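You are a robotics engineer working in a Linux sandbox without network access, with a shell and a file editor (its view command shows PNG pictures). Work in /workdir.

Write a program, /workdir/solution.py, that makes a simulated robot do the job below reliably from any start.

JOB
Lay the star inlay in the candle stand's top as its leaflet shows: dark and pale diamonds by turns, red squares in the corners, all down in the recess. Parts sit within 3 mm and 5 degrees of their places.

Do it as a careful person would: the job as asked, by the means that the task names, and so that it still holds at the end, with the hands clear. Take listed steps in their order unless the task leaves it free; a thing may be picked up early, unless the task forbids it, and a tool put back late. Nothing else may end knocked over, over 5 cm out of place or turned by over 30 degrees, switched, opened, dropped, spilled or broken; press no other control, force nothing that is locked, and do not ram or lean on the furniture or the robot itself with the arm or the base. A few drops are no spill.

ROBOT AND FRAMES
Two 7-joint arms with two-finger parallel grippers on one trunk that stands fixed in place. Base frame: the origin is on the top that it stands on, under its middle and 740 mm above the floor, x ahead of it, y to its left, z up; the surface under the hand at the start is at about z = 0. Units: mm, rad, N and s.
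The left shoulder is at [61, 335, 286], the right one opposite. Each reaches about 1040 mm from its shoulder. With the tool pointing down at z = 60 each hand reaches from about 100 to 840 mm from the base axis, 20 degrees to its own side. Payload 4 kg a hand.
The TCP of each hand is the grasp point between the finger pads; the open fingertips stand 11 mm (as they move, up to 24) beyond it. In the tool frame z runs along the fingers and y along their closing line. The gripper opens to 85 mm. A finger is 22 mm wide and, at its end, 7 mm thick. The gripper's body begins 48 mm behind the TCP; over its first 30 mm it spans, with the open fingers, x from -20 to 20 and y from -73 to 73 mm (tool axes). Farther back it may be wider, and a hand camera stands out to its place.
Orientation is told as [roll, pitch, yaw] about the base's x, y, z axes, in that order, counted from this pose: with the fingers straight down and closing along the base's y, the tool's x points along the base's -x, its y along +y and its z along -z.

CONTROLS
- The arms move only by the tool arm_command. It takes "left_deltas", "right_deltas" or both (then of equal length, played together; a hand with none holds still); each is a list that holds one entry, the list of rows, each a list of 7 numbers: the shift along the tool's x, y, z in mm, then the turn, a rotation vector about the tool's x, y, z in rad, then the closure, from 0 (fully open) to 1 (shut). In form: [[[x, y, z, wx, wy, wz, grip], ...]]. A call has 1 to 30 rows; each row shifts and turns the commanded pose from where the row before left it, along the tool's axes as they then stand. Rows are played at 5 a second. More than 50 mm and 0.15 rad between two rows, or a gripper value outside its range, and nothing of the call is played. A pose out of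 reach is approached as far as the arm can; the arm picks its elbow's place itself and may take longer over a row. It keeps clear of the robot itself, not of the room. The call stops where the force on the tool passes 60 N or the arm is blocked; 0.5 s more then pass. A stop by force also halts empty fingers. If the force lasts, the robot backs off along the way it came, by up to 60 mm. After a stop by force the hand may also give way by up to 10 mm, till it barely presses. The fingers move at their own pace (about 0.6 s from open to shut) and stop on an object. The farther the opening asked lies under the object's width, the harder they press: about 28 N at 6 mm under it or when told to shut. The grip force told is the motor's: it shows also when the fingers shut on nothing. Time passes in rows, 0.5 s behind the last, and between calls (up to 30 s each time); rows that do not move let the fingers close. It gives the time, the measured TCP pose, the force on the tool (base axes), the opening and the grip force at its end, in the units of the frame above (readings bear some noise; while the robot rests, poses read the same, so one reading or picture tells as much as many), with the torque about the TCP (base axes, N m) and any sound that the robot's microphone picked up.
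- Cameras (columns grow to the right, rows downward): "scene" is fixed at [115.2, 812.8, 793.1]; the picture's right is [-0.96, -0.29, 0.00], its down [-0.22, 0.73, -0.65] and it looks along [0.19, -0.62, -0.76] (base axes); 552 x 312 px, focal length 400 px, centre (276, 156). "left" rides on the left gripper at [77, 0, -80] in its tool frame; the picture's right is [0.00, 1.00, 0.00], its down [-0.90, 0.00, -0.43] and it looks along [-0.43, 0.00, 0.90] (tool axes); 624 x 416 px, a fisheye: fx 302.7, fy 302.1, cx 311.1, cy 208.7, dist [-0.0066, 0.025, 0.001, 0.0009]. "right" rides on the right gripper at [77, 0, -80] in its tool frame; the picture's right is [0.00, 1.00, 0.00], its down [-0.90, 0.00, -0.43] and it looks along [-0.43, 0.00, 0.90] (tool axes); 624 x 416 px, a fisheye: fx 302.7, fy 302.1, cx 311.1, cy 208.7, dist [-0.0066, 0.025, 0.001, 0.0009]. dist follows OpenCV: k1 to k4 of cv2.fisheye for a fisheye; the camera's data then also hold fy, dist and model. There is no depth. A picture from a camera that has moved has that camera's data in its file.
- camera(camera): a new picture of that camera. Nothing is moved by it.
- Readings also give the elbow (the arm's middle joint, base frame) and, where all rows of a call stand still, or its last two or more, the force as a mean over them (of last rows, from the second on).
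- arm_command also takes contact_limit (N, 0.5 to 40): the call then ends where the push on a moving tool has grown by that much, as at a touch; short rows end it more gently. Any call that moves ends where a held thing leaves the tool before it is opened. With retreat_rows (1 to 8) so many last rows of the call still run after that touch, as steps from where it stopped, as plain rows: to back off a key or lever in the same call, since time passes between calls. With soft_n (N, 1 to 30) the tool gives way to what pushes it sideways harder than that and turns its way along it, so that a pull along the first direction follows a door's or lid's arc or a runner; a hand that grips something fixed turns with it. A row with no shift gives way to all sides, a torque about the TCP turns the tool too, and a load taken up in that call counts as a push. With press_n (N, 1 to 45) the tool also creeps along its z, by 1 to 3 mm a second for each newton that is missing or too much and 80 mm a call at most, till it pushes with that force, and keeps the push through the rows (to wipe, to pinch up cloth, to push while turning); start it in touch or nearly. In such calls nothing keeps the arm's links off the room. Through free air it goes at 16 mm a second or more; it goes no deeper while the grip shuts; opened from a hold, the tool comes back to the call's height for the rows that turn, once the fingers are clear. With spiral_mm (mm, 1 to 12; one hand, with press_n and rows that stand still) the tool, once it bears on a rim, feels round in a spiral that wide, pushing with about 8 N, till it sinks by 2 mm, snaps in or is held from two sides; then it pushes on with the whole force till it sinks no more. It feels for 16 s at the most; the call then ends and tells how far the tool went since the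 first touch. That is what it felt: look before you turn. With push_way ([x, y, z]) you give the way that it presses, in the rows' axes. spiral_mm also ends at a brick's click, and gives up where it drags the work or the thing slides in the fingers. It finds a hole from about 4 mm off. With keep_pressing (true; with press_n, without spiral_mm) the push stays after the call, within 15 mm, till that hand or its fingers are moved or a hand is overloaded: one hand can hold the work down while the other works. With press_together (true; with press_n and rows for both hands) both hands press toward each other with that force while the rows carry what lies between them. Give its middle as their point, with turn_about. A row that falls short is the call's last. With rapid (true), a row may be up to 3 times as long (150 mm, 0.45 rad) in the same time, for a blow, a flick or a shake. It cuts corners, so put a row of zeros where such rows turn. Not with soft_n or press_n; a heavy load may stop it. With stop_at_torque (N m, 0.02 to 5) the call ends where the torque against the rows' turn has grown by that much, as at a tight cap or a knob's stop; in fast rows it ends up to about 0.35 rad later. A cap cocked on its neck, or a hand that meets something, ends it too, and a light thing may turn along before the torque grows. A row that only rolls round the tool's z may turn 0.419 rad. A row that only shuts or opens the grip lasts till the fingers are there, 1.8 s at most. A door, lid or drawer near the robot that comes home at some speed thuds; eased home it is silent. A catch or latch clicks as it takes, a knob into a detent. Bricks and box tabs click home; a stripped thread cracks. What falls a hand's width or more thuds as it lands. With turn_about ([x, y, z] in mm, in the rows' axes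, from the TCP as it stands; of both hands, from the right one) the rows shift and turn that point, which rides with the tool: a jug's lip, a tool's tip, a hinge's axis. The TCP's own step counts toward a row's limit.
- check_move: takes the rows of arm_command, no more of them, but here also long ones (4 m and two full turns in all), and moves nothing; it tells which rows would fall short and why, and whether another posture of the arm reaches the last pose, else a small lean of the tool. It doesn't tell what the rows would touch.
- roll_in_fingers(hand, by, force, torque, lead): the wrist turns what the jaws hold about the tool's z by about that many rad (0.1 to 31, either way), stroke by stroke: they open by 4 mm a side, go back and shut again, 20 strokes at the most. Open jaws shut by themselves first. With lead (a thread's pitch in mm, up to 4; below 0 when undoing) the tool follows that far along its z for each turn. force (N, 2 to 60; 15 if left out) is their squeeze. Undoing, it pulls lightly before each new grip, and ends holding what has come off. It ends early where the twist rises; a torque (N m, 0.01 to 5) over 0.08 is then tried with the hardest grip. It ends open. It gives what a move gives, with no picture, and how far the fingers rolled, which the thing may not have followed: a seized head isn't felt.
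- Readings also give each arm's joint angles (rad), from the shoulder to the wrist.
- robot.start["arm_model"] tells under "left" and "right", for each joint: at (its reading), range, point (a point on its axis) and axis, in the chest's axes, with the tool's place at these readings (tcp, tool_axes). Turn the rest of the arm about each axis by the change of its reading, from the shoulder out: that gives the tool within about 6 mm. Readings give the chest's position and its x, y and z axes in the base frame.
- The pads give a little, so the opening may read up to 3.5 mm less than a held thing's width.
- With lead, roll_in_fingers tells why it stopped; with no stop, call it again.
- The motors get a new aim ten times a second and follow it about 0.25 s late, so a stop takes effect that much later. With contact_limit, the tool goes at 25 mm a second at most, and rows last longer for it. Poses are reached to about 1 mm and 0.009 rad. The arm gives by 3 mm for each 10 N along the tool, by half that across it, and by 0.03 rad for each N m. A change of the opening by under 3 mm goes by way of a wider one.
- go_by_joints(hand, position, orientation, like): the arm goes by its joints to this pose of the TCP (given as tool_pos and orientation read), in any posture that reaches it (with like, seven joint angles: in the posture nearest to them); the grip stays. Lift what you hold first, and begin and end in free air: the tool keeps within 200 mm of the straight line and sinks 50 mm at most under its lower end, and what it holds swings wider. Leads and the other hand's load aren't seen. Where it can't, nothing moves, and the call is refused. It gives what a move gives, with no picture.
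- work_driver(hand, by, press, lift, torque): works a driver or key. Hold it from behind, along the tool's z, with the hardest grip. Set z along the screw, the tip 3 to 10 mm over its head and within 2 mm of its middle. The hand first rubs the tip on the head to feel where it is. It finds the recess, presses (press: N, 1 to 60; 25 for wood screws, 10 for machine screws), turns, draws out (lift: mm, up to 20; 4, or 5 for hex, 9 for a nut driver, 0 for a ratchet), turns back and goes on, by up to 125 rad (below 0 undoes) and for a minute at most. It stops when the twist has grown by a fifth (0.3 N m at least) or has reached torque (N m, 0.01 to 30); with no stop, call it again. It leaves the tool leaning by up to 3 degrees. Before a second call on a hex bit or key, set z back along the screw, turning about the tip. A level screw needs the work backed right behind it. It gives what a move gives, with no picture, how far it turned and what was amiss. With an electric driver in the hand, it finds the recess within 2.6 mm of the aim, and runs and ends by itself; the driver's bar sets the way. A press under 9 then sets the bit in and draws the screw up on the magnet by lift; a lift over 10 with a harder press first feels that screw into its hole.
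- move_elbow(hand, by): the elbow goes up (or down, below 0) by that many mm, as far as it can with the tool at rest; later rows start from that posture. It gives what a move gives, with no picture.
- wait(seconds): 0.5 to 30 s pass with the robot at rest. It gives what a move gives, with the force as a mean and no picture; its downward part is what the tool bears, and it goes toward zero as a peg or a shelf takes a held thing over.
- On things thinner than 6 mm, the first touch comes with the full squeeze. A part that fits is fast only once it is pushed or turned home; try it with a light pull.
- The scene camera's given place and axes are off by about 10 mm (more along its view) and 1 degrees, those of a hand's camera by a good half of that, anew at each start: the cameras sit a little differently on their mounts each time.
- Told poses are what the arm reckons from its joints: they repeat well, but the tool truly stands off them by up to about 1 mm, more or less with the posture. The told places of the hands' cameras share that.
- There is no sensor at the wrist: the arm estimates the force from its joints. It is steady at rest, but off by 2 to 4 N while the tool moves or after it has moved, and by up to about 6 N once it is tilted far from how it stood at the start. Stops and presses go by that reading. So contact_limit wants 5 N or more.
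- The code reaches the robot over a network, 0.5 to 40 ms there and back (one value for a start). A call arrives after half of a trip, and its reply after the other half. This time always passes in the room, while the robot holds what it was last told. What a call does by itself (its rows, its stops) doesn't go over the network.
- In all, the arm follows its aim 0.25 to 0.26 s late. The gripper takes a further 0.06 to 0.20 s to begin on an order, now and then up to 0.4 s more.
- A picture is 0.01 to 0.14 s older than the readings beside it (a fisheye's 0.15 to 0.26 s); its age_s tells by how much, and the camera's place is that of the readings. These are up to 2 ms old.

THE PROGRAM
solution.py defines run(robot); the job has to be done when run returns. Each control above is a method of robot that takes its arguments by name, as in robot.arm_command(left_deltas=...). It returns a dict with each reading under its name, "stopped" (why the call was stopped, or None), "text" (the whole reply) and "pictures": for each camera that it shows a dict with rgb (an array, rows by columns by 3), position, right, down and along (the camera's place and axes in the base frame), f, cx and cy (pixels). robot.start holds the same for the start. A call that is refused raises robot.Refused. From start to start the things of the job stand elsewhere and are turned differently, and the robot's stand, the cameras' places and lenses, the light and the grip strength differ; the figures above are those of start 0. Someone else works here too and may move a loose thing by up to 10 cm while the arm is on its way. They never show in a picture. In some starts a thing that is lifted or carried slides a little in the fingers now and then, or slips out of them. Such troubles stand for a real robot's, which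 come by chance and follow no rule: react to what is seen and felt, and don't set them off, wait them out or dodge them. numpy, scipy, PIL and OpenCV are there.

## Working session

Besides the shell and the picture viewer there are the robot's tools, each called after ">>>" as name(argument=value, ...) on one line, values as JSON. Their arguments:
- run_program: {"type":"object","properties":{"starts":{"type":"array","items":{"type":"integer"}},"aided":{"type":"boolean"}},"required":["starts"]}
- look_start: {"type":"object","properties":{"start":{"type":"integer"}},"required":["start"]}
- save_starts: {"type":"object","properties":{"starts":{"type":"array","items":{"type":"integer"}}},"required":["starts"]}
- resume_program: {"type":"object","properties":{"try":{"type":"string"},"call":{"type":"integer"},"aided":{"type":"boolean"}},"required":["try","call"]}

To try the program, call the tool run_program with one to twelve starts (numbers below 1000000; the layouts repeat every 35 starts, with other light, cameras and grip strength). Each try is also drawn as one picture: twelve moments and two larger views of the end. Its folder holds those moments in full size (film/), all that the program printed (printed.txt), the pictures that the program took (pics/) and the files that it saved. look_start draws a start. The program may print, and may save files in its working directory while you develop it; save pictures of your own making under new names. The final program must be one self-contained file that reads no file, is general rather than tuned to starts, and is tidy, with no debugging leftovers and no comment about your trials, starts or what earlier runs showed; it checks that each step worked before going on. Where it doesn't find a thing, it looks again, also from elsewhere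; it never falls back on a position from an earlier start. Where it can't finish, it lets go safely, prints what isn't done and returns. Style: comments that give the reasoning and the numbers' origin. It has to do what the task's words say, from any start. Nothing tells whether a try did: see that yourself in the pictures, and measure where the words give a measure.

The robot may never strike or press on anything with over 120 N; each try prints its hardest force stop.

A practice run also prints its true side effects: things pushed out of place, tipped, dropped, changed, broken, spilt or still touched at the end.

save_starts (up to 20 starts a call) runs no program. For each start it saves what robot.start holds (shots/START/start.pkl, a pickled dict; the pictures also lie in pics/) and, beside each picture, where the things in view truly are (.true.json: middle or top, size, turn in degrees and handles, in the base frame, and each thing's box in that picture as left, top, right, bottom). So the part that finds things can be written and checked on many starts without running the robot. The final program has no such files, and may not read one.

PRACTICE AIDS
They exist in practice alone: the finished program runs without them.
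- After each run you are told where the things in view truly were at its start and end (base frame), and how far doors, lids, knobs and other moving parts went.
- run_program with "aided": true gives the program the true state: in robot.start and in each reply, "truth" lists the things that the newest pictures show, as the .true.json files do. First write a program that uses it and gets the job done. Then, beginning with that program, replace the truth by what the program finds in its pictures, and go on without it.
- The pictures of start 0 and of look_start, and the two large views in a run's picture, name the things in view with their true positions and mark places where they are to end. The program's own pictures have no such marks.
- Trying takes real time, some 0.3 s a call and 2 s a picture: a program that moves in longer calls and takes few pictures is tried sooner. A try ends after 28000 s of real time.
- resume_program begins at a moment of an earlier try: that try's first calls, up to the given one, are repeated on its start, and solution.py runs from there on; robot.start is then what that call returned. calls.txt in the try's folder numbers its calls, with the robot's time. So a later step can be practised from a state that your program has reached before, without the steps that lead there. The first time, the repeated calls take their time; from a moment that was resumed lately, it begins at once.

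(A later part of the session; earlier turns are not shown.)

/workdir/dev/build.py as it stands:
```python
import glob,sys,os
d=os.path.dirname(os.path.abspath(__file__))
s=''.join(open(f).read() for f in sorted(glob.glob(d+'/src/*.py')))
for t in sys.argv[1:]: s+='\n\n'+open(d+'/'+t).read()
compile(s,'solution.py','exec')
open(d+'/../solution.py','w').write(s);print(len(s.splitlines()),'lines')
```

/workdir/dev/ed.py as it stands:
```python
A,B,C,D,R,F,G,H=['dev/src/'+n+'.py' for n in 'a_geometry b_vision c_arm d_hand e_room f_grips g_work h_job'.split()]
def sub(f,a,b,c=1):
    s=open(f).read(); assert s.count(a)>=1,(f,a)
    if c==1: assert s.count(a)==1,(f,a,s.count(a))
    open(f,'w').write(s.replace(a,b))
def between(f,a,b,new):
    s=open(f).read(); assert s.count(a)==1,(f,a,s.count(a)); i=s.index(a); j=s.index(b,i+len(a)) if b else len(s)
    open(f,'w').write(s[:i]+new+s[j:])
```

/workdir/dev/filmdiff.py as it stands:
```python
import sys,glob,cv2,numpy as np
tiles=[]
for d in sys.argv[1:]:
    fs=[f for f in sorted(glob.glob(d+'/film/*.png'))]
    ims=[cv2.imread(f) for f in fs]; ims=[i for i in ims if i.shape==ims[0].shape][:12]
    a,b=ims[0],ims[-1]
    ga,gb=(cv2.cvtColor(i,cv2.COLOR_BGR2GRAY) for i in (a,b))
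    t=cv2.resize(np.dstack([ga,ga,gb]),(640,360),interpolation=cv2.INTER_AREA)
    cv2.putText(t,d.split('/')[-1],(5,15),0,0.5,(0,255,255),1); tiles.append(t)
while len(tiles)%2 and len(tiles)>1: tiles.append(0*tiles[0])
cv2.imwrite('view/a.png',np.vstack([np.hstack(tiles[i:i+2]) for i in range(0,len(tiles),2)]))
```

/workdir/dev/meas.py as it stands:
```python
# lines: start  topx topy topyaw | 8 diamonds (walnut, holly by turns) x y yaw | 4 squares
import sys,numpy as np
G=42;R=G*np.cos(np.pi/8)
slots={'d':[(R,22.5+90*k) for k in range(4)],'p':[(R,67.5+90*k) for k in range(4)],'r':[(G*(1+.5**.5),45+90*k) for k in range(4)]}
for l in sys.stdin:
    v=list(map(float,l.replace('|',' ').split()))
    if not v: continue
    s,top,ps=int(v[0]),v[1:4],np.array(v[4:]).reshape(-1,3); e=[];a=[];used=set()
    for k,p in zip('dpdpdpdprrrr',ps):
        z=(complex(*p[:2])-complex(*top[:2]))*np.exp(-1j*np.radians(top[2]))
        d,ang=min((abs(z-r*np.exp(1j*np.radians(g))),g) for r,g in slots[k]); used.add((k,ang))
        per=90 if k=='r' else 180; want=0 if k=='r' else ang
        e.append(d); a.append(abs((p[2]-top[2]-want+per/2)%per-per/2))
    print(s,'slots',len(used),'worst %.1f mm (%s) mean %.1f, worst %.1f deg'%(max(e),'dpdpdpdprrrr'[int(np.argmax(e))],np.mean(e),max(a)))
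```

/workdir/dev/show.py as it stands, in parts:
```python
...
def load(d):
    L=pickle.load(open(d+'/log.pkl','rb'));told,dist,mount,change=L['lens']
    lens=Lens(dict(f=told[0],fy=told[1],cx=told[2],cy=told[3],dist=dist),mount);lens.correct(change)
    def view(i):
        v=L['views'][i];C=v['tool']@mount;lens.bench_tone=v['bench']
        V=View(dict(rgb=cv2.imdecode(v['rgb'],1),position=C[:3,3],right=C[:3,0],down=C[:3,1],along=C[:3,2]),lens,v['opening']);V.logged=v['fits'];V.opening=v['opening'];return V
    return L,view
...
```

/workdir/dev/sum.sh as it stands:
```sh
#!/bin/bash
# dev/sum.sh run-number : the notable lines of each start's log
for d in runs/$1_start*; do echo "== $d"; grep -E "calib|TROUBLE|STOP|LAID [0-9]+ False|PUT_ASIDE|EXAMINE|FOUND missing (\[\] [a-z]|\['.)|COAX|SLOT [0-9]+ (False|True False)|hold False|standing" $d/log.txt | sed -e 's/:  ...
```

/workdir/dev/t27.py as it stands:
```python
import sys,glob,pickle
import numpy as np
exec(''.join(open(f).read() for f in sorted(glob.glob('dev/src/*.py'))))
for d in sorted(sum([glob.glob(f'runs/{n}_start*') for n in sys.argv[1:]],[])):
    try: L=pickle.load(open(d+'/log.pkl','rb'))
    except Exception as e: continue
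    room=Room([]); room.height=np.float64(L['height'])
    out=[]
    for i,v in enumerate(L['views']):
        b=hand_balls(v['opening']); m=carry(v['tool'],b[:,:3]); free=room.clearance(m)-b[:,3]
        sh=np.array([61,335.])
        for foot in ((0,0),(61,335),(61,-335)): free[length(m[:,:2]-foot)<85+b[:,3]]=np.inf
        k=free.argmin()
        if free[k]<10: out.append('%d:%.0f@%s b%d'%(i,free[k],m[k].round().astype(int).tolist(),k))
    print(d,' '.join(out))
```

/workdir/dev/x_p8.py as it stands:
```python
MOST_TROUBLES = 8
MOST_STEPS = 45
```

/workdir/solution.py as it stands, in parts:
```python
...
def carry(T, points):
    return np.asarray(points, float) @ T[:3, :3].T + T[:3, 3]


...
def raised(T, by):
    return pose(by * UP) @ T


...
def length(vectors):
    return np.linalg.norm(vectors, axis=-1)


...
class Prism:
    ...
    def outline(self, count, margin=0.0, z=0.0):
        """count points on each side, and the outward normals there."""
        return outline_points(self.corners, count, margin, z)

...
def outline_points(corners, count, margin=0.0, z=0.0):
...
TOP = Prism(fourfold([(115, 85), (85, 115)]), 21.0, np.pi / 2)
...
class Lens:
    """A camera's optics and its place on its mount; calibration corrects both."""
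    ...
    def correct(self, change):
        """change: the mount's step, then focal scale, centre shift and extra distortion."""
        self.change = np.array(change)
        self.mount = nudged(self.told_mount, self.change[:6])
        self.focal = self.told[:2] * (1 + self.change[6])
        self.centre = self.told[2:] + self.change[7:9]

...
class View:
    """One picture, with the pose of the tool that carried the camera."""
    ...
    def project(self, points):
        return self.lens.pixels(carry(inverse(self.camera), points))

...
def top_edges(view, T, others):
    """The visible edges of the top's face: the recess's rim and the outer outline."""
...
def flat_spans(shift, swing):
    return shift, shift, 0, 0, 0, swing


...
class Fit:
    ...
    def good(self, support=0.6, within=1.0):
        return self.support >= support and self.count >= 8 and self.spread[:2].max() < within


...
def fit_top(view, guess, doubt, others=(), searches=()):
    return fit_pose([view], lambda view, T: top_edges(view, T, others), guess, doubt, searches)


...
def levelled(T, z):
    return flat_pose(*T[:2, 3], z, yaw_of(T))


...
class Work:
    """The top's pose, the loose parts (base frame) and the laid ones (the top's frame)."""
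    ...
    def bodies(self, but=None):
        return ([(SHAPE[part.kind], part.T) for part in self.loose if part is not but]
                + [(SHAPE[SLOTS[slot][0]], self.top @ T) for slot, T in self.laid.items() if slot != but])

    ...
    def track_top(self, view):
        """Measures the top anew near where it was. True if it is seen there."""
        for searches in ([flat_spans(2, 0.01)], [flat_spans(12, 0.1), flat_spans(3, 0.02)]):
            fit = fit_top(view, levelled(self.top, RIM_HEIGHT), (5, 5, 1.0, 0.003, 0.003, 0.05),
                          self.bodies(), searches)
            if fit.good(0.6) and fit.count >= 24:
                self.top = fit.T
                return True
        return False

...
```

>>> run_program(starts=[7012,8014,9016,10018,11020,12022])

```text
start 7012: the program ran to its end; ended at 508 s after 357 calls; force stops 0; side effects: none; picture: runs/031_start7012/film.png
truly, at the start (base frame, mm): candle stand top middle [340.0, 495.0, 14.0], turned -90.0 degrees; walnut diamond middle [101.0, 625.0, 7.0], turned 32.0 degrees; holly diamond middle [225.0, 661.0, 7.0], turned 3.0 degrees; walnut diamond middle [362.0, 693.0, 7.0], turned 8.0 degrees; holly diamond middle [383.0, 761.0, 7.0], turned 2.0 degrees; walnut diamond middle [173.0, 336.0, 7.0], turned 121.0 degrees; holly diamond middle [268.0, 266.0, 7.0], turned -49.0 degrees; walnut diamond middle [364.0, 220.0, 7.0], turned 54.0 degrees; holly diamond middle [384.0, 303.0, 7.0], turned 12.0 degrees; padauk square middle [546.0, 763.0, 7.0], turned -127.0 degrees; padauk square middle [467.0, 716.0, 7.0], turned -64.0 degrees; padauk square middle [479.0, 253.0, 7.0], turned -80.0 degrees; padauk square middle [505.0, 170.0, 7.0], turned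 -12.0 degrees; retaining ring middle [347.0, 135.0, 12.0], turned -90.0 degrees; air cap middle [283.0, 92.0, 18.0], turned -90.0 degrees; fluid nozzle middle [273.0, 165.0, 11.0], turned -90.0 degrees
truly, at the end (base frame, mm): candle stand top middle [340.0, 495.0, 14.0], turned -90.0 degrees; walnut diamond middle [377.0, 510.0, 26.0], turned 23.0 degrees; holly diamond middle [376.0, 479.0, 26.0], turned -22.0 degrees; walnut diamond middle [355.0, 458.0, 26.0], turned -67.0 degrees; holly diamond middle [305.0, 510.0, 26.0], turned -23.0 degrees; walnut diamond middle [303.0, 480.0, 26.0], turned -157.0 degrees; holly diamond middle [325.0, 459.0, 26.0], turned 69.0 degrees; walnut diamond middle [325.0, 532.0, 26.0], turned 113.0 degrees; holly diamond middle [355.0, 531.0, 26.0], turned 67.0 degrees; padauk square middle [289.0, 444.0, 26.0], turned -90.0 degrees; padauk square middle [289.0, 546.0, 26.0], turned -90.0 degrees; padauk square middle [391.0, 545.0, 26.0], turned 0.0 degrees; padauk square middle [391.0, 444.0, 26.0], turned 90.0 degrees; inlay leaflet middle [619.0, 495.0, 133.0], turned -90.0 degrees; fluid nozzle middle [273.0, 165.0, 11.0], turned -90.0 degrees; retaining ring middle [347.0, 135.0, 12.0], turned -90.0 degrees
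truly, parts that move: right pull-out support slides from 0 (shut) to 260 (open) mm: 0 at the start, 0 to 0 on the way, 0 at the end
The star is laid.

start 8014: the program ran to its end; ended at 557 s after 387 calls; force stops 0; side effects: none; picture: runs/031_start8014/film.png
truly, at the start (base frame, mm): candle stand top middle [289.0, 554.0, 14.0], turned -92.0 degrees; walnut diamond middle [89.0, 784.0, 7.0], turned -19.0 degrees; holly diamond middle [108.0, 714.0, 7.0], turned -166.0 degrees; walnut diamond middle [326.0, 735.0, 7.0], turned 3.0 degrees; holly diamond middle [216.0, 755.0, 7.0], turned -2.0 degrees; walnut diamond middle [39.0, 452.0, 7.0], turned -178.0 degrees; holly diamond middle [199.0, 278.0, 7.0], turned 1.0 degrees; walnut diamond middle [401.0, 257.0, 7.0], turned -16.0 degrees; holly diamond middle [264.0, 360.0, 7.0], turned -168.0 degrees; padauk square middle [407.0, 800.0, 7.0], turned 180.0 degrees; padauk square middle [417.0, 731.0, 7.0], turned -103.0 degrees; padauk square middle [400.0, 356.0, 7.0], turned 19.0 degrees; padauk square middle [486.0, 253.0, 7.0], turned 152.0 degrees; spray gun leaflet middle [569.0, -60.0, 133.0], turned -90.0 degrees; retaining ring middle [297.0, 185.0, 12.0], turned -90.0 degrees; air cap middle [233.0, 142.0, 18.0], turned -90.0 degrees
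truly, at the end (base frame, mm): candle stand top middle [289.0, 554.0, 14.0], turned -92.0 degrees; walnut diamond middle [274.0, 591.0, 26.0], turned -69.0 degrees; holly diamond middle [253.0, 570.0, 26.0], turned 156.0 degrees; walnut diamond middle [327.0, 568.0, 26.0], turned 22.0 degrees; holly diamond middle [324.0, 538.0, 26.0], turned -24.0 degrees; walnut diamond middle [252.0, 539.0, 26.0], turned -159.0 degrees; holly diamond middle [272.0, 518.0, 26.0], turned 66.0 degrees; walnut diamond middle [303.0, 516.0, 26.0], turned 111.0 degrees; holly diamond middle [304.0, 588.0, 26.0], turned -115.0 degrees; padauk square middle [342.0, 603.0, 26.0], turned 179.0 degrees; padauk square middle [237.0, 504.0, 26.0], turned 179.0 degrees; padauk square middle [240.0, 606.0, 26.0], turned 88.0 degrees; padauk square middle [339.0, 501.0, 26.0], turned 178.0 degrees; inlay leaflet middle [567.0, 553.0, 133.0], turned -88.0 degrees; fluid nozzle middle [223.0, 215.0, 11.0], turned -90.0 degrees; air baffle middle [155.0, 215.0, 5.0], turned -90.0 degrees
truly, parts that move: right pull-out support slides from 0 (shut) to 260 (open) mm: 0 at the start, 0 to 0 on the way, 0 at the end
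Looking again: the fingers missed a red square.
The star is laid.

start 9016: the program ran to its end; ended at 773 s after 507 calls; force stops 0; side effects: none; picture: runs/031_start9016/film.png
truly, at the start (base frame, mm): candle stand top middle [239.0, 496.0, 14.0], turned 85.0 degrees; walnut diamond middle [74.0, 709.0, 7.0], turned -130.0 degrees; holly diamond middle [243.0, 718.0, 7.0], turned -21.0 degrees; walnut diamond middle [348.0, 681.0, 7.0], turned 137.0 degrees; holly diamond middle [290.0, 786.0, 7.0], turned 169.0 degrees; walnut diamond middle [215.0, 327.0, 7.0], turned 178.0 degrees; holly diamond middle [185.0, 230.0, 7.0], turned -30.0 degrees; walnut diamond middle [337.0, 224.0, 7.0], turned 5.0 degrees; holly diamond middle [322.0, 328.0, 7.0], turned 4.0 degrees; padauk square middle [457.0, 748.0, 7.0], turned 80.0 degrees; padauk square middle [439.0, 660.0, 7.0], turned -88.0 degrees; padauk square middle [439.0, 283.0, 7.0], turned 177.0 degrees; padauk square middle [490.0, 161.0, 7.0], turned -140.0 degrees; air cap middle [283.0, 92.0, 18.0], turned -90.0 degrees; retaining ring middle [347.0, 135.0, 12.0], turned -90.0 degrees; inlay leaflet middle [598.0, 468.0, 133.0], turned -93.0 degrees
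truly, at the end (base frame, mm): candle stand top middle [239.0, 496.0, 14.0], turned 85.0 degrees; walnut diamond middle [228.0, 534.0, 26.0], turned 107.0 degrees; holly diamond middle [258.0, 531.0, 26.0], turned -119.0 degrees; walnut diamond middle [201.0, 484.0, 26.0], turned -163.0 degrees; holly diamond middle [206.0, 515.0, 26.0], turned -27.0 degrees; walnut diamond middle [251.0, 458.0, 26.0], turned -73.0 degrees; holly diamond middle [221.0, 461.0, 26.0], turned 62.0 degrees; walnut diamond middle [278.0, 508.0, 26.0], turned 17.0 degrees; holly diamond middle [274.0, 479.0, 26.0], turned -28.0 degrees; padauk square middle [295.0, 543.0, 26.0], turned 85.0 degrees; padauk square middle [193.0, 552.0, 26.0], turned -95.0 degrees; padauk square middle [184.0, 450.0, 26.0], turned -95.0 degrees; padauk square middle [285.0, 441.0, 26.0], turned -95.0 degrees; inlay leaflet middle [598.0, 468.0, 133.0], turned -93.0 degrees; fluid nozzle middle [273.0, 165.0, 11.0], turned -90.0 degrees; air baffle middle [205.0, 165.0, 5.0], turned -90.0 degrees
truly, parts that move: right pull-out support slides from 0 (shut) to 260 (open) mm: 0 at the start, 0 to 0 on the way, 0 at the end
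Looking again: a dark diamond has slid in the fingers.
Looking again: the left arm was stopped: stopped (left hand): the held thing left the tool; the commanded pose is now the measured one.
Looking again: a dark diamond is no longer where it was.
Looking again: a dark diamond has slid in the fingers.
The star is laid.

start 10018: the program ran to its end; ended at 658 s after 440 calls; force stops 0; side effects: none; picture: runs/031_start10018/film.png
truly, at the start (base frame, mm): candle stand top middle [286.0, 514.0, 14.0], turned 87.0 degrees; walnut diamond middle [219.0, 717.0, 7.0], turned 120.0 degrees; holly diamond middle [75.0, 631.0, 7.0], turned 25.0 degrees; walnut diamond middle [316.0, 693.0, 7.0], turned 121.0 degrees; holly diamond middle [311.0, 818.0, 7.0], turned 21.0 degrees; walnut diamond middle [166.0, 341.0, 7.0], turned -14.0 degrees; holly diamond middle [222.0, 222.0, 7.0], turned 169.0 degrees; walnut diamond middle [432.0, 196.0, 7.0], turned -67.0 degrees; holly diamond middle [315.0, 297.0, 7.0], turned -10.0 degrees; padauk square middle [441.0, 793.0, 7.0], turned 145.0 degrees; padauk square middle [434.0, 716.0, 7.0], turned -28.0 degrees; padauk square middle [455.0, 315.0, 7.0], turned -62.0 degrees; padauk square middle [538.0, 201.0, 7.0], turned -125.0 degrees; retaining ring middle [347.0, 135.0, 12.0], turned -90.0 degrees; air cap middle [283.0, 92.0, 18.0], turned -90.0 degrees; fluid nozzle middle [273.0, 165.0, 11.0], turned -90.0 degrees
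truly, at the end (base frame, mm): candle stand top middle [286.0, 514.0, 14.0], turned 87.0 degrees; walnut diamond middle [272.0, 552.0, 26.0], turned 109.0 degrees; holly diamond middle [320.0, 499.0, 26.0], turned -26.0 degrees; walnut diamond middle [299.0, 477.0, 26.0], turned 110.0 degrees; holly diamond middle [270.0, 481.0, 26.0], turned 66.0 degrees; walnut diamond middle [248.0, 502.0, 26.0], turned 21.0 degrees; holly diamond middle [250.0, 531.0, 26.0], turned 155.0 degrees; walnut diamond middle [323.0, 528.0, 26.0], turned 19.0 degrees; holly diamond middle [302.0, 549.0, 26.0], turned 63.0 degrees; padauk square middle [238.0, 568.0, 26.0], turned -93.0 degrees; padauk square middle [339.0, 563.0, 26.0], turned -3.0 degrees; padauk square middle [232.0, 466.0, 26.0], turned -93.0 degrees; padauk square middle [334.0, 461.0, 26.0], turned -93.0 degrees; inlay leaflet middle [625.0, 532.0, 133.0], turned -90.0 degrees; fluid nozzle middle [273.0, 165.0, 11.0], turned -90.0 degrees; air baffle middle [205.0, 165.0, 5.0], turned -90.0 degrees
truly, parts that move: right pull-out support slides from 0 (shut) to 260 (open) mm: 0 at the start, 0 to 0 on the way, 0 at the end
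Looking again: the left arm was stopped: stopped (left hand): the held thing left the tool; the commanded pose is now the measured one.
The star is laid.

start 11020: the program ran to its end; ended at 727 s after 478 calls; force stops 0; side effects: none; picture: runs/031_start11020/film.png
truly, at the start (base frame, mm): candle stand top middle [284.0, 443.0, 14.0], turned -88.0 degrees; walnut diamond middle [29.0, 608.0, 7.0], turned -27.0 degrees; holly diamond middle [204.0, 628.0, 7.0], turned -10.0 degrees; walnut diamond middle [303.0, 642.0, 7.0], turned -1.0 degrees; holly diamond middle [290.0, 720.0, 7.0], turned 66.0 degrees; walnut diamond middle [207.0, 272.0, 7.0], turned 9.0 degrees; holly diamond middle [87.0, 239.0, 7.0], turned -21.0 degrees; walnut diamond middle [286.0, 183.0, 7.0], turned 58.0 degrees; holly diamond middle [309.0, 282.0, 7.0], turned 0.0 degrees; padauk square middle [408.0, 736.0, 7.0], turned 6.0 degrees; padauk square middle [409.0, 657.0, 7.0], turned -93.0 degrees; padauk square middle [405.0, 273.0, 7.0], turned -88.0 degrees; padauk square middle [369.0, 200.0, 7.0], turned 110.0 degrees; inlay leaflet middle [551.0, 449.0, 133.0], turned -88.0 degrees; retaining ring middle [297.0, 85.0, 12.0], turned -90.0 degrees; air cap middle [233.0, 42.0, 18.0], turned -90.0 degrees
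truly, at the end (base frame, mm): candle stand top middle [284.0, 443.0, 14.0], turned -88.0 degrees; walnut diamond middle [267.0, 480.0, 26.0], turned -66.0 degrees; holly diamond middle [321.0, 429.0, 26.0], turned -21.0 degrees; walnut diamond middle [320.0, 460.0, 26.0], turned -155.0 degrees; holly diamond middle [297.0, 478.0, 26.0], turned 69.0 degrees; walnut diamond middle [248.0, 428.0, 26.0], turned 25.0 degrees; holly diamond middle [247.0, 457.0, 26.0], turned -21.0 degrees; walnut diamond middle [300.0, 407.0, 26.0], turned 114.0 degrees; holly diamond middle [270.0, 408.0, 26.0], turned 69.0 degrees; padauk square middle [234.0, 391.0, 26.0], turned 92.0 degrees; padauk square middle [231.0, 493.0, 26.0], turned -178.0 degrees; padauk square middle [337.0, 394.0, 26.0], turned -88.0 degrees; padauk square middle [334.0, 496.0, 26.0], turned -178.0 degrees; inlay leaflet middle [551.0, 449.0, 133.0], turned -88.0 degrees; fluid nozzle middle [223.0, 115.0, 11.0], turned -90.0 degrees; air baffle middle [155.0, 115.0, 5.0], turned -90.0 degrees
truly, parts that move: right pull-out support slides from 0 (shut) to 260 (open) mm: 0 at the start, 0 to 0 on the way, 0 at the end
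Looking again: a red square is no longer where it was.
Looking again: the dark diamond sits badly in the fingers.
Looking again: a dark diamond has slid in the fingers.
The star is laid.

start 12022: the program ran to its end; ended at 568 s after 390 calls; force stops 0; side effects: none; picture: runs/031_start12022/film.png
truly, at the start (base frame, mm): candle stand top middle [290.0, 545.0, 14.0], turned -90.0 degrees; walnut diamond middle [61.0, 747.0, 7.0], turned -80.0 degrees; holly diamond middle [254.0, 745.0, 7.0], turned -121.0 degrees; walnut diamond middle [340.0, 737.0, 7.0], turned 106.0 degrees; holly diamond middle [236.0, 861.0, 7.0], turned -171.0 degrees; walnut diamond middle [34.0, 448.0, 7.0], turned -121.0 degrees; holly diamond middle [212.0, 289.0, 7.0], turned -20.0 degrees; walnut diamond middle [305.0, 271.0, 7.0], turned 85.0 degrees; holly diamond middle [252.0, 368.0, 7.0], turned -159.0 degrees; padauk square middle [406.0, 833.0, 7.0], turned 46.0 degrees; padauk square middle [421.0, 713.0, 7.0], turned -103.0 degrees; padauk square middle [380.0, 361.0, 7.0], turned -11.0 degrees; padauk square middle [370.0, 264.0, 7.0], turned -104.0 degrees; spray gun leaflet middle [569.0, -60.0, 133.0], turned -90.0 degrees; retaining ring middle [297.0, 185.0, 12.0], turned -90.0 degrees; air cap middle [233.0, 142.0, 18.0], turned -90.0 degrees
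truly, at the end (base frame, mm): candle stand top middle [290.0, 545.0, 14.0], turned -90.0 degrees; walnut diamond middle [327.0, 560.0, 26.0], turned -158.0 degrees; holly diamond middle [326.0, 530.0, 26.0], turned 157.0 degrees; walnut diamond middle [274.0, 581.0, 26.0], turned 113.0 degrees; holly diamond middle [276.0, 510.0, 26.0], turned -113.0 degrees; walnut diamond middle [253.0, 529.0, 26.0], turned -157.0 degrees; holly diamond middle [305.0, 580.0, 26.0], turned 67.0 degrees; walnut diamond middle [306.0, 508.0, 26.0], turned 112.0 degrees; holly diamond middle [254.0, 559.0, 26.0], turned 157.0 degrees; padauk square middle [239.0, 596.0, 26.0], turned -90.0 degrees; padauk square middle [239.0, 494.0, 26.0], turned 180.0 degrees; padauk square middle [341.0, 596.0, 26.0], turned 0.0 degrees; padauk square middle [341.0, 494.0, 26.0], turned -90.0 degrees; inlay leaflet middle [564.0, 573.0, 133.0], turned -91.0 degrees; fluid nozzle middle [223.0, 215.0, 11.0], turned -90.0 degrees; air baffle middle [155.0, 215.0, 5.0], turned -90.0 degrees
truly, parts that move: right pull-out support slides from 0 (shut) to 260 (open) mm: 0 at the start, 0 to 0 on the way, 0 at the end
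The star is laid.
```

```bash
cd /workdir && python3 dev/meas.py <<'EOF'
7012 340 495 -90|377 510 23 376 479 -22 355 458 -67 305 510 -23 303 480 -157 325 459 69 325 532 113 355 531 67|289 444 -90 289 546 -90 391 545 0 391 444 90
8014 289 554 -92|274 591 -69 253 570 156 327 568 22 324 538 -24 252 539 -159 272 518 66 303 516 111 304 588 -115|342 603 179 237 504 179 240 606 88 339 501 178
9016 239 496 85|228 534 107 258 531 -119 201 484 -163 206 515 -27 251 458 -73 221 461 62 278 508 17 274 479 -28|295 543 85 193 552 -95 184 450 -95 285 441 -95
10018 286 514 87|272 552 109 320 499 -26 299 477 110 270 481 66 248 502 21 250 531 155 323 528 19 302 549 63|238 568 -93 339 563 -3 232 466 -93 334 461 -93
11020 284 443 -88|267 480 -66 321 429 -21 320 460 -155 297 478 69 248 428 25 247 457 -21 300 407 114 270 408 69|234 391 92 231 493 -178 337 394 -88 334 496 -178
12022 290 545 -90|327 560 -158 326 530 157 274 581 113 276 510 -113 253 529 -157 305 580 67 306 508 112 254 559 157|239 596 -90 239 494 180 341 596 0 341 494 -90
EOF
python3 dev/filmdiff.py runs/031_start7012 runs/031_start12022 runs/031_start10018 runs/030_start5008; md5sum solution.py
```

```text
7012 slots 12 worst 1.2 mm (d) mean 0.8, worst 1.5 deg
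8014 slots 12 worst 1.7 mm (d) mean 1.2, worst 1.5 deg
9016 slots 12 worst 2.0 mm (d) mean 1.1, worst 1.5 deg
10018 slots 12 worst 2.1 mm (p) mean 1.1, worst 1.5 deg
11020 slots 12 worst 1.9 mm (d) mean 1.1, worst 0.5 deg
12022 slots 12 worst 1.6 mm (d) mean 0.9, worst 0.5 deg
06bea57eab784e2ba785bbaba5165ec2  solution.py
```

View /workdir/view/a.png

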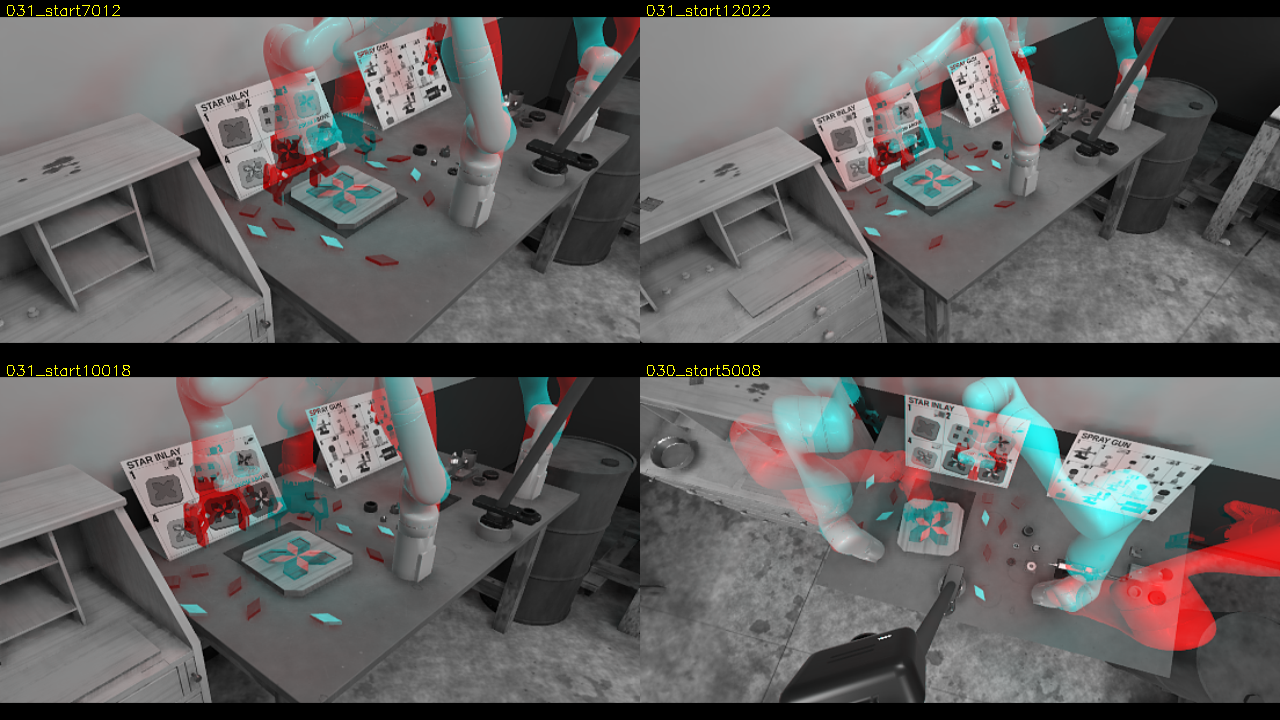

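```bash
cd /workdir && python3 dev/build.py log.py x_p8.py
```

```text
2445 lines
```

>>> run_program(starts=[5008])

```text
start 5008: the program ran to its end; ended at 638 s after 428 calls; force stops 0; side effects: none; picture: runs/032_start5008/film.png
truly, at the start (base frame, mm): candle stand top middle [213.0, 144.0, 14.0], turned -172.0 degrees; walnut diamond middle [130.0, 413.0, 7.0], turned -13.0 degrees; holly diamond middle [212.0, 331.0, 7.0], turned -44.0 degrees; walnut diamond middle [306.0, 327.0, 7.0], turned 13.0 degrees; holly diamond middle [347.0, 436.0, 7.0], turned -5.0 degrees; walnut diamond middle [166.0, -89.0, 7.0], turned 14.0 degrees; holly diamond middle [1.0, -103.0, 7.0], turned -133.0 degrees; walnut diamond middle [291.0, -118.0, 7.0], turned 3.0 degrees; holly diamond middle [309.0, -44.0, 7.0], turned 18.0 degrees; padauk square middle [487.0, 418.0, 7.0], turned -117.0 degrees; padauk square middle [400.0, 344.0, 7.0], turned 161.0 degrees; padauk square middle [398.0, -29.0, 7.0], turned 7.0 degrees; padauk square middle [413.0, -149.0, 7.0], turned 65.0 degrees; inlay leaflet middle [559.0, 120.0, 133.0], turned -89.0 degrees; right pull-out support middle [349.0, 562.0, -54.0], slid to 0.0 (shut 0.0, open 260.0); retaining ring middle [297.0, -215.0, 12.0], turned -90.0 degrees
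truly, at the end (base frame, mm): candle stand top middle [212.0, 144.0, 14.0], turned -172.0 degrees; walnut diamond middle [178.0, 123.0, 26.0], turned -149.0 degrees; holly diamond middle [175.0, 154.0, 26.0], turned -15.0 degrees; walnut diamond middle [192.0, 178.0, 26.0], turned -59.0 degrees; holly diamond middle [222.0, 182.0, 26.0], turned -104.0 degrees; walnut diamond middle [246.0, 164.0, 26.0], turned 30.0 degrees; holly diamond middle [204.0, 107.0, 26.0], turned -104.0 degrees; walnut diamond middle [233.0, 110.0, 26.0], turned -59.0 degrees; holly diamond middle [249.0, 135.0, 26.0], turned -14.0 degrees; padauk square middle [155.0, 187.0, 26.0], turned 8.0 degrees; padauk square middle [256.0, 202.0, 26.0], turned 98.0 degrees; padauk square middle [270.0, 101.0, 26.0], turned 8.0 degrees; padauk square middle [169.0, 86.0, 26.0], turned 98.0 degrees; fluid nozzle middle [223.0, -185.0, 11.0], turned -90.0 degrees; inlay leaflet middle [559.0, 120.0, 133.0], turned -89.0 degrees; air baffle middle [155.0, -185.0, 5.0], turned -90.0 degrees
truly, parts that move: right pull-out support slides from 0 (shut) to 260 (open) mm: 0 at the start, 0 to 0 on the way, 0 at the end
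Looking again: the fingers missed a dark diamond.
The star is laid.
END t=638 cpu=61 laid 12 views 89 mem 229
```

```bash
cd /workdir && cp dev/final_030.py solution.py && dev/sum.sh 032 | cut -c1-200; grep -n -B4 -A3 "top False" runs/032_start5008/log.txt | cut -c1-170; grep -n "PLAN red" runs/032_start5008/log.txt | cut -c1-170; python3 dev/t27.py 032 2>&1 | tail -12 | cut -c1-200
```

```text
== runs/032_start5008
  59.6 calib [-3.67  5.06  7.2  -3.89 -1.32  6.33 -0.2  -0.49 -1.07 -2.47] (213.1 144.2 24.0 y8.1 t0.0) dis 0.19
 176.8 PUT_ASIDE
 304.7 TROUBLE the fingers missed a dark diamond (306.0 325.7 31.8 y36.9 t18.0)
 327.6 EXAMINE [305.18 326.58  12.99]
18:  59.6 PLAN red (398.6 -30.5 13.0 y6.7 t0.0) slot 3 cost 0.7 tilt 0 open 52 q [0.81 0.69 0.   1.65 0.   0.81 2.21]
33:  96.0 PLAN red (412.9 -149.1 13.0 y64.6 t0.0) slot 2 cost 1.6 tilt 0 open 52 q [0.94 0.89 0.   1.22 0.   1.04 1.07]
49: 126.9 PLAN red (401.5 344.0 13.0 y70.5 t0.0) slot 0 cost 1.9 tilt 10 open 52 q [-0.52  0.55 -0.4   2.05  0.08  0.67  2.01]
67: 161.9 PLAN red (488.2 417.4 13.0 y62.7 t0.0) slot None cost 6.4 tilt 0 open 52 q [-0.2   0.6   0.    1.85 -0.    0.69  2.25]
76: 196.7 PLAN red (60.0 -199.8 13.0 y-30.2 t0.0) slot 1 cost 2.9 tilt 18 open 52 q [ 1.19  0.64 -0.35  1.88  0.04  0.4   0.62]
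runs/032_start5008 46:7@[434, 299, 147] b11 53:-8@[200, 472, 138] b16 54:-3@[162, 466, 83] b16 80:3@[475, 367, 318] b7 81:-3@[399, 463, 89] b16
```

```bash
cd /workdir && ls runs/030_start5008/pics | head -8 | tr '\n' ' '; python3 - <<'EOF'
import json,glob,numpy as np
out=[]
for f in sorted(glob.glob('runs/030_start5008/pics/*left.json')):
    j=json.load(open(f)); 
    if not out: print(list(j))
    r,d,a=(np.array(j[k]) for k in ('right','down','along')); p=np.array(j['position'])
    x=-0.9*d-0.43*a; z=-0.43*d+0.9*a; t=p-77*x+80*z
    out.append('%s(%.0f,%.0f,%.0f)'%(f.split('/')[-1].split('_')[0],*t))
print(' '.join(out))
EOF
```

```text
000_left.json 000_left.png 000_right.json 000_right.png 000_scene.json 000_scene.png 014_left.json 014_left.png ['position', 'right', 'down', 'along', 'f', 'cx', 'cy', 'fy', 'dist', 'model', 'age_s']
000(445,413,274) 014(127,158,415) 020(229,220,387) 026(167,132,133) 031(217,146,150) 038(250,182,132) 041(253,162,91) 048(398,-30,83) 054(398,-29,28) 060(271,100,87) 064(268,103,48) 070(270,101,105) 078(411,-153,83) 083(411,-152,28) 090(171,82,86) 094(173,84,48) 101(169,81,105) 109(409,364,85) 124(204,137,137) 128(213,133,136) 131(224,150,137) 137(392,370,149) 141(416,342,210) 145(393,317,149) 150(418,372,85) 155(421,382,29) 162(259,188,88) 165(256,192,49) 171(259,187,107) 178(487,417,80) 191(581,400,81) 197(580,400,81) 200(568,408,184) 203(558,406,124) 207(568,407,86) 213(583,397,31) 221(156,179,90) 224(156,189,51) 229(156,176,108) 235(297,-115,86) 240(287,-119,31) 245(235,107,90) 249(227,117,51) 253(236,107,109) 258(161,-93,84) 264(160,-93,30) 269(243,158,89) 272(240,157,50) 276(242,158,107) 283(319,336,87) 288(305,326,31) 298(172,114,91) 301(182,126,52) 306(170,113,109) 313(187,394,245) 316(178,414,115) 320(175,420,87) 326(138,414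,31) 333(222,157,90) 337(201,171,52) 341(224,155,108) 346(309,-44,86) 351(309,-44,31) 357(251,133,89) 359(250,133,65) 362(250,134,57) 365(251,134,113) 371(245,294,115) 374(235,288,115) 379(243,320,88) 384(219,329,34) 389(226,155,93) 391(224,176,68) 401(223,175,58) 404(227,153,116) 409(365,391,115) 412(365,391,115) 416(369,425,89) 422(353,433,33) 429(191,91,92) 431(199,101,68) 435(199,101,59) 438(190,89,115) 445(42,-125,115) 448(48,-113,115) 453(-6,-121,88) 459(-0,-105,34) 466(193,157,92) 468(179,155,68) 474(178,154,58) 481(300,-51,89) 487(299,-52,88) 492(224,148,137) 495(219,134,136) 498(203,137,137) 503(290,-63,87) 509(280,-60,33) 514(180,149,92) 516(174,155,67) 523(175,154,58) 526(181,149,114) 531(224,149,137) 535(212,132,137) 539(224,148,136)
```

```bash
cd /workdir && cat > /tmp/t_474.py <<'EOF'
import sys,json,pickle,numpy as np,cv2
sys.path.insert(0,'/workdir')
import solution as S
L=pickle.load(open('runs/032_start5008/log.pkl','rb'))
told,dist,mount,change=L['lens']
def pic(n):
    j=json.load(open(f'runs/030_start5008/pics/{n}_left.json')); j['rgb']=cv2.imread(f'runs/030_start5008/pics/{n}_left.png')[...,::-1]; return j
lens=S.Lens(pic('014'),mount); lens.correct(change)
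for n in ('014','020','026','453'): S.View(pic(n),lens,85)
tiles=[]
for n in ('468','474','523'):
    v=S.View(pic(n),lens,29.0); w=S.Work(); w.top=L['top'].copy(); w.laid=dict(L['laid'])
    slot=min(range(8,12),key=lambda s:S.length((w.top@w.laid[s])[:2,3]-(175,154)))
    T=w.top@w.laid.pop(slot); v.hand.append((S.DIAMOND,S.raised(T,15.5 if n=='468' else 6)))
    fit=S.fit_top(v,S.levelled(w.top,24),(5,5,1,.003,.003,.05),w.bodies(),[S.flat_spans(2,.01)])
    e=S.top_edges(v,fit.T,w.bodies()); print(n,'edges',len(e.points),'support %.2f'%fit.support,'agree',fit.count,'spread',fit.spread[:2].round(2),fit.T[:3,3].round(1))
    im=np.ascontiguousarray(np.uint8(v.rgb)[...,::-1])
    for p in v.project(S.carry(fit.T,e.points)): cv2.circle(im,tuple(np.int32(p)),2,(0,255,0),-1)
    tiles.append(im)
cv2.imwrite('view/a.png',np.hstack(tiles[1:]))
EOF
python3 /tmp/t_474.py; echo; grep -h "  top " runs/02[3-8]_*/log.txt | awk '{for(i=1;i<=NF;i++) if($i=="sup"){s=$(i+1); n=substr($(i+2),2); print $3, int(s*n+0.5), s}}' | sort -k2,2n | awk '{c[$1]++; if($2<32) l=l" "$1":"$2"/"$3} END{for(k in c)print k,c[k]; print l}' | cut -c1-1500
```

```text
468 edges 35 support 0.77 agree 27 spread [0.47 0.36] [212.6 143.6  23.9]
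474 edges 30 support 0.73 agree 22 spread [0.53 0.46] [212.6 143.3  24.1]
523 edges 52 support 0.98 agree 51 spread [0.11 0.16] [213.2 143.7  24.2]

True 1758
 True:27/0.71 True:28/0.76 True:30/0.71 True:30/0.77 True:31/0.70 True:31/0.84
```

View /workdir/view/a.png

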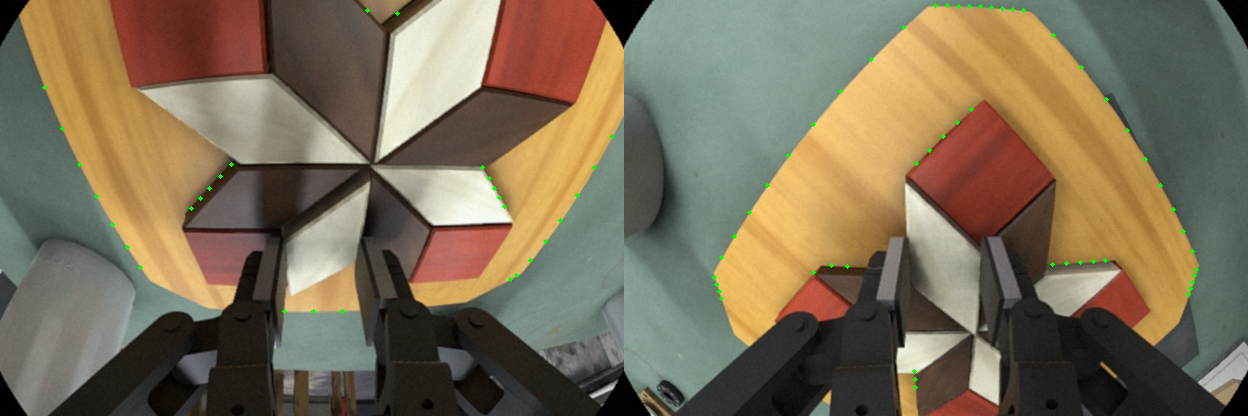

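```bash
cd /workdir && python3 - <<'EOF'
import glob,re,ast,numpy as np
zs=[];n=0;slips=[]
for f in sorted(glob.glob('runs/02[0-8]_*/log.txt')):
    held=False
    for l in open(f):
        if 'picked' in l: held=True;n+=1
        if 'LAID' in l or 'INSPECT' in l or 'PLAN' in l or 'EXAMINE' in l: held=False
        if held and 'via' in l:
            v=ast.literal_eval(l[l.index('['):]); zs.append((max(p[2] for p in v),f.split('/')[1],v))
        m=re.search(r'TROUBLE.*(left the tool|slipped).*\((\S+) (\S+) (\S+) y',l)
        if m: slips.append(float(m[4]))
print(n,'carries,',len(zs),'with detours; heights',sorted(int(z[0]) for z in zs))
for z in sorted(zs)[-6:]: print(z)
print('slip heights',sorted(int(s) for s in slips))
EOF
```

```text
587 carries, 142 with detours; heights [81, 83, 84, 86, 87, 87, 87, 87, 87, 87, 87, 87, 87, 87, 87, 87, 87, 87, 88, 88, 88, 88, 88, 89, 89, 89, 89, 89, 89, 89, 89, 89, 89, 90, 90, 90, 92, 92, 92, 92, 93, 93, 93, 94, 95, 95, 97, 97, 100, 100, 100, 100, 101, 103, 103, 103, 103, 104, 104, 104, 104, 104, 105, 105, 106, 106, 106, 106, 106, 107, 107, 108, 108, 108, 108, 108, 108, 108, 108, 108, 108, 108, 108, 108, 108, 109, 109, 109, 109, 109, 109, 109, 109, 109, 109, 110, 110, 110, 110, 110, 110, 110, 110, 111, 111, 111, 111, 112, 112, 112, 112, 113, 113, 113, 113, 114, 114, 115, 115, 124, 135, 151, 166, 169, 169, 173, 173, 174, 175, 176, 176, 176, 177, 178, 180, 186, 193, 194, 196, 198, 304, 388]
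(193.0, '026_start61', [[391.0, 430.0, 193.0], [300.0, 143.0, 88.0]])
(194.0, '027_start69', [[376.0, 282.0, 194.0], [241.0, 617.0, 90.0]])
(196.0, '028_start116', [[401.0, 389.0, 157.0], [372.0, 254.0, 196.0], [276.0, 77.0, 87.0]])
(198.0, '027_start68', [[280.0, 369.0, 198.0], [400.0, 220.0, 86.0]])
(304.0, '026_start62', [[125.0, 207.0, 304.0], [101.0, -162.0, 82.0]])
(388.0, '025_start58', [[431.0, 459.0, 371.0], [394.0, 416.0, 388.0], [297.0, 246.0, 87.0]])
slip heights [36, 37, 37, 38, 59, 75, 81, 83, 83, 83, 84, 84, 85, 86, 86, 87, 87, 87, 88, 98, 114, 162]
```

```bash
cd /workdir && python3 - <<'EOF'
exec(open('dev/ed.py').read())
sub(G,'''            if fit.good(0.6) and fit.count >= 24:
''','''            # From close over a nearly full star, only about 30 of the 96 edge points are in sight.
            if fit.good(0.6) and fit.count >= 18:
''')
EOF
python3 - <<'EOF'
import sys; sys.path.insert(0,'/workdir')
import solution as S
print(len(S.outline_points(S.RECESS,5,0.14)[0])+len(S.TOP.outline(9,0.08)[0]))
EOF
```

```text
152
```

```bash
cd /workdir && sed -i 's/about 30 of the 96 edge points/about 30 of the 152 edge points/' dev/src/g_work.py && python3 dev/build.py && cp solution.py dev/final_033.py && diff dev/final_030.py solution.py; md5sum solution.py
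```

```text
2348 lines
1446c1446,1447
<             if fit.good(0.6) and fit.count >= 24:
---
>             # From close over a nearly full star, only about 30 of the 152 edge points are in sight.
>             if fit.good(0.6) and fit.count >= 18:
da27c58cb3c657a507d2d4962889b950  solution.py
```

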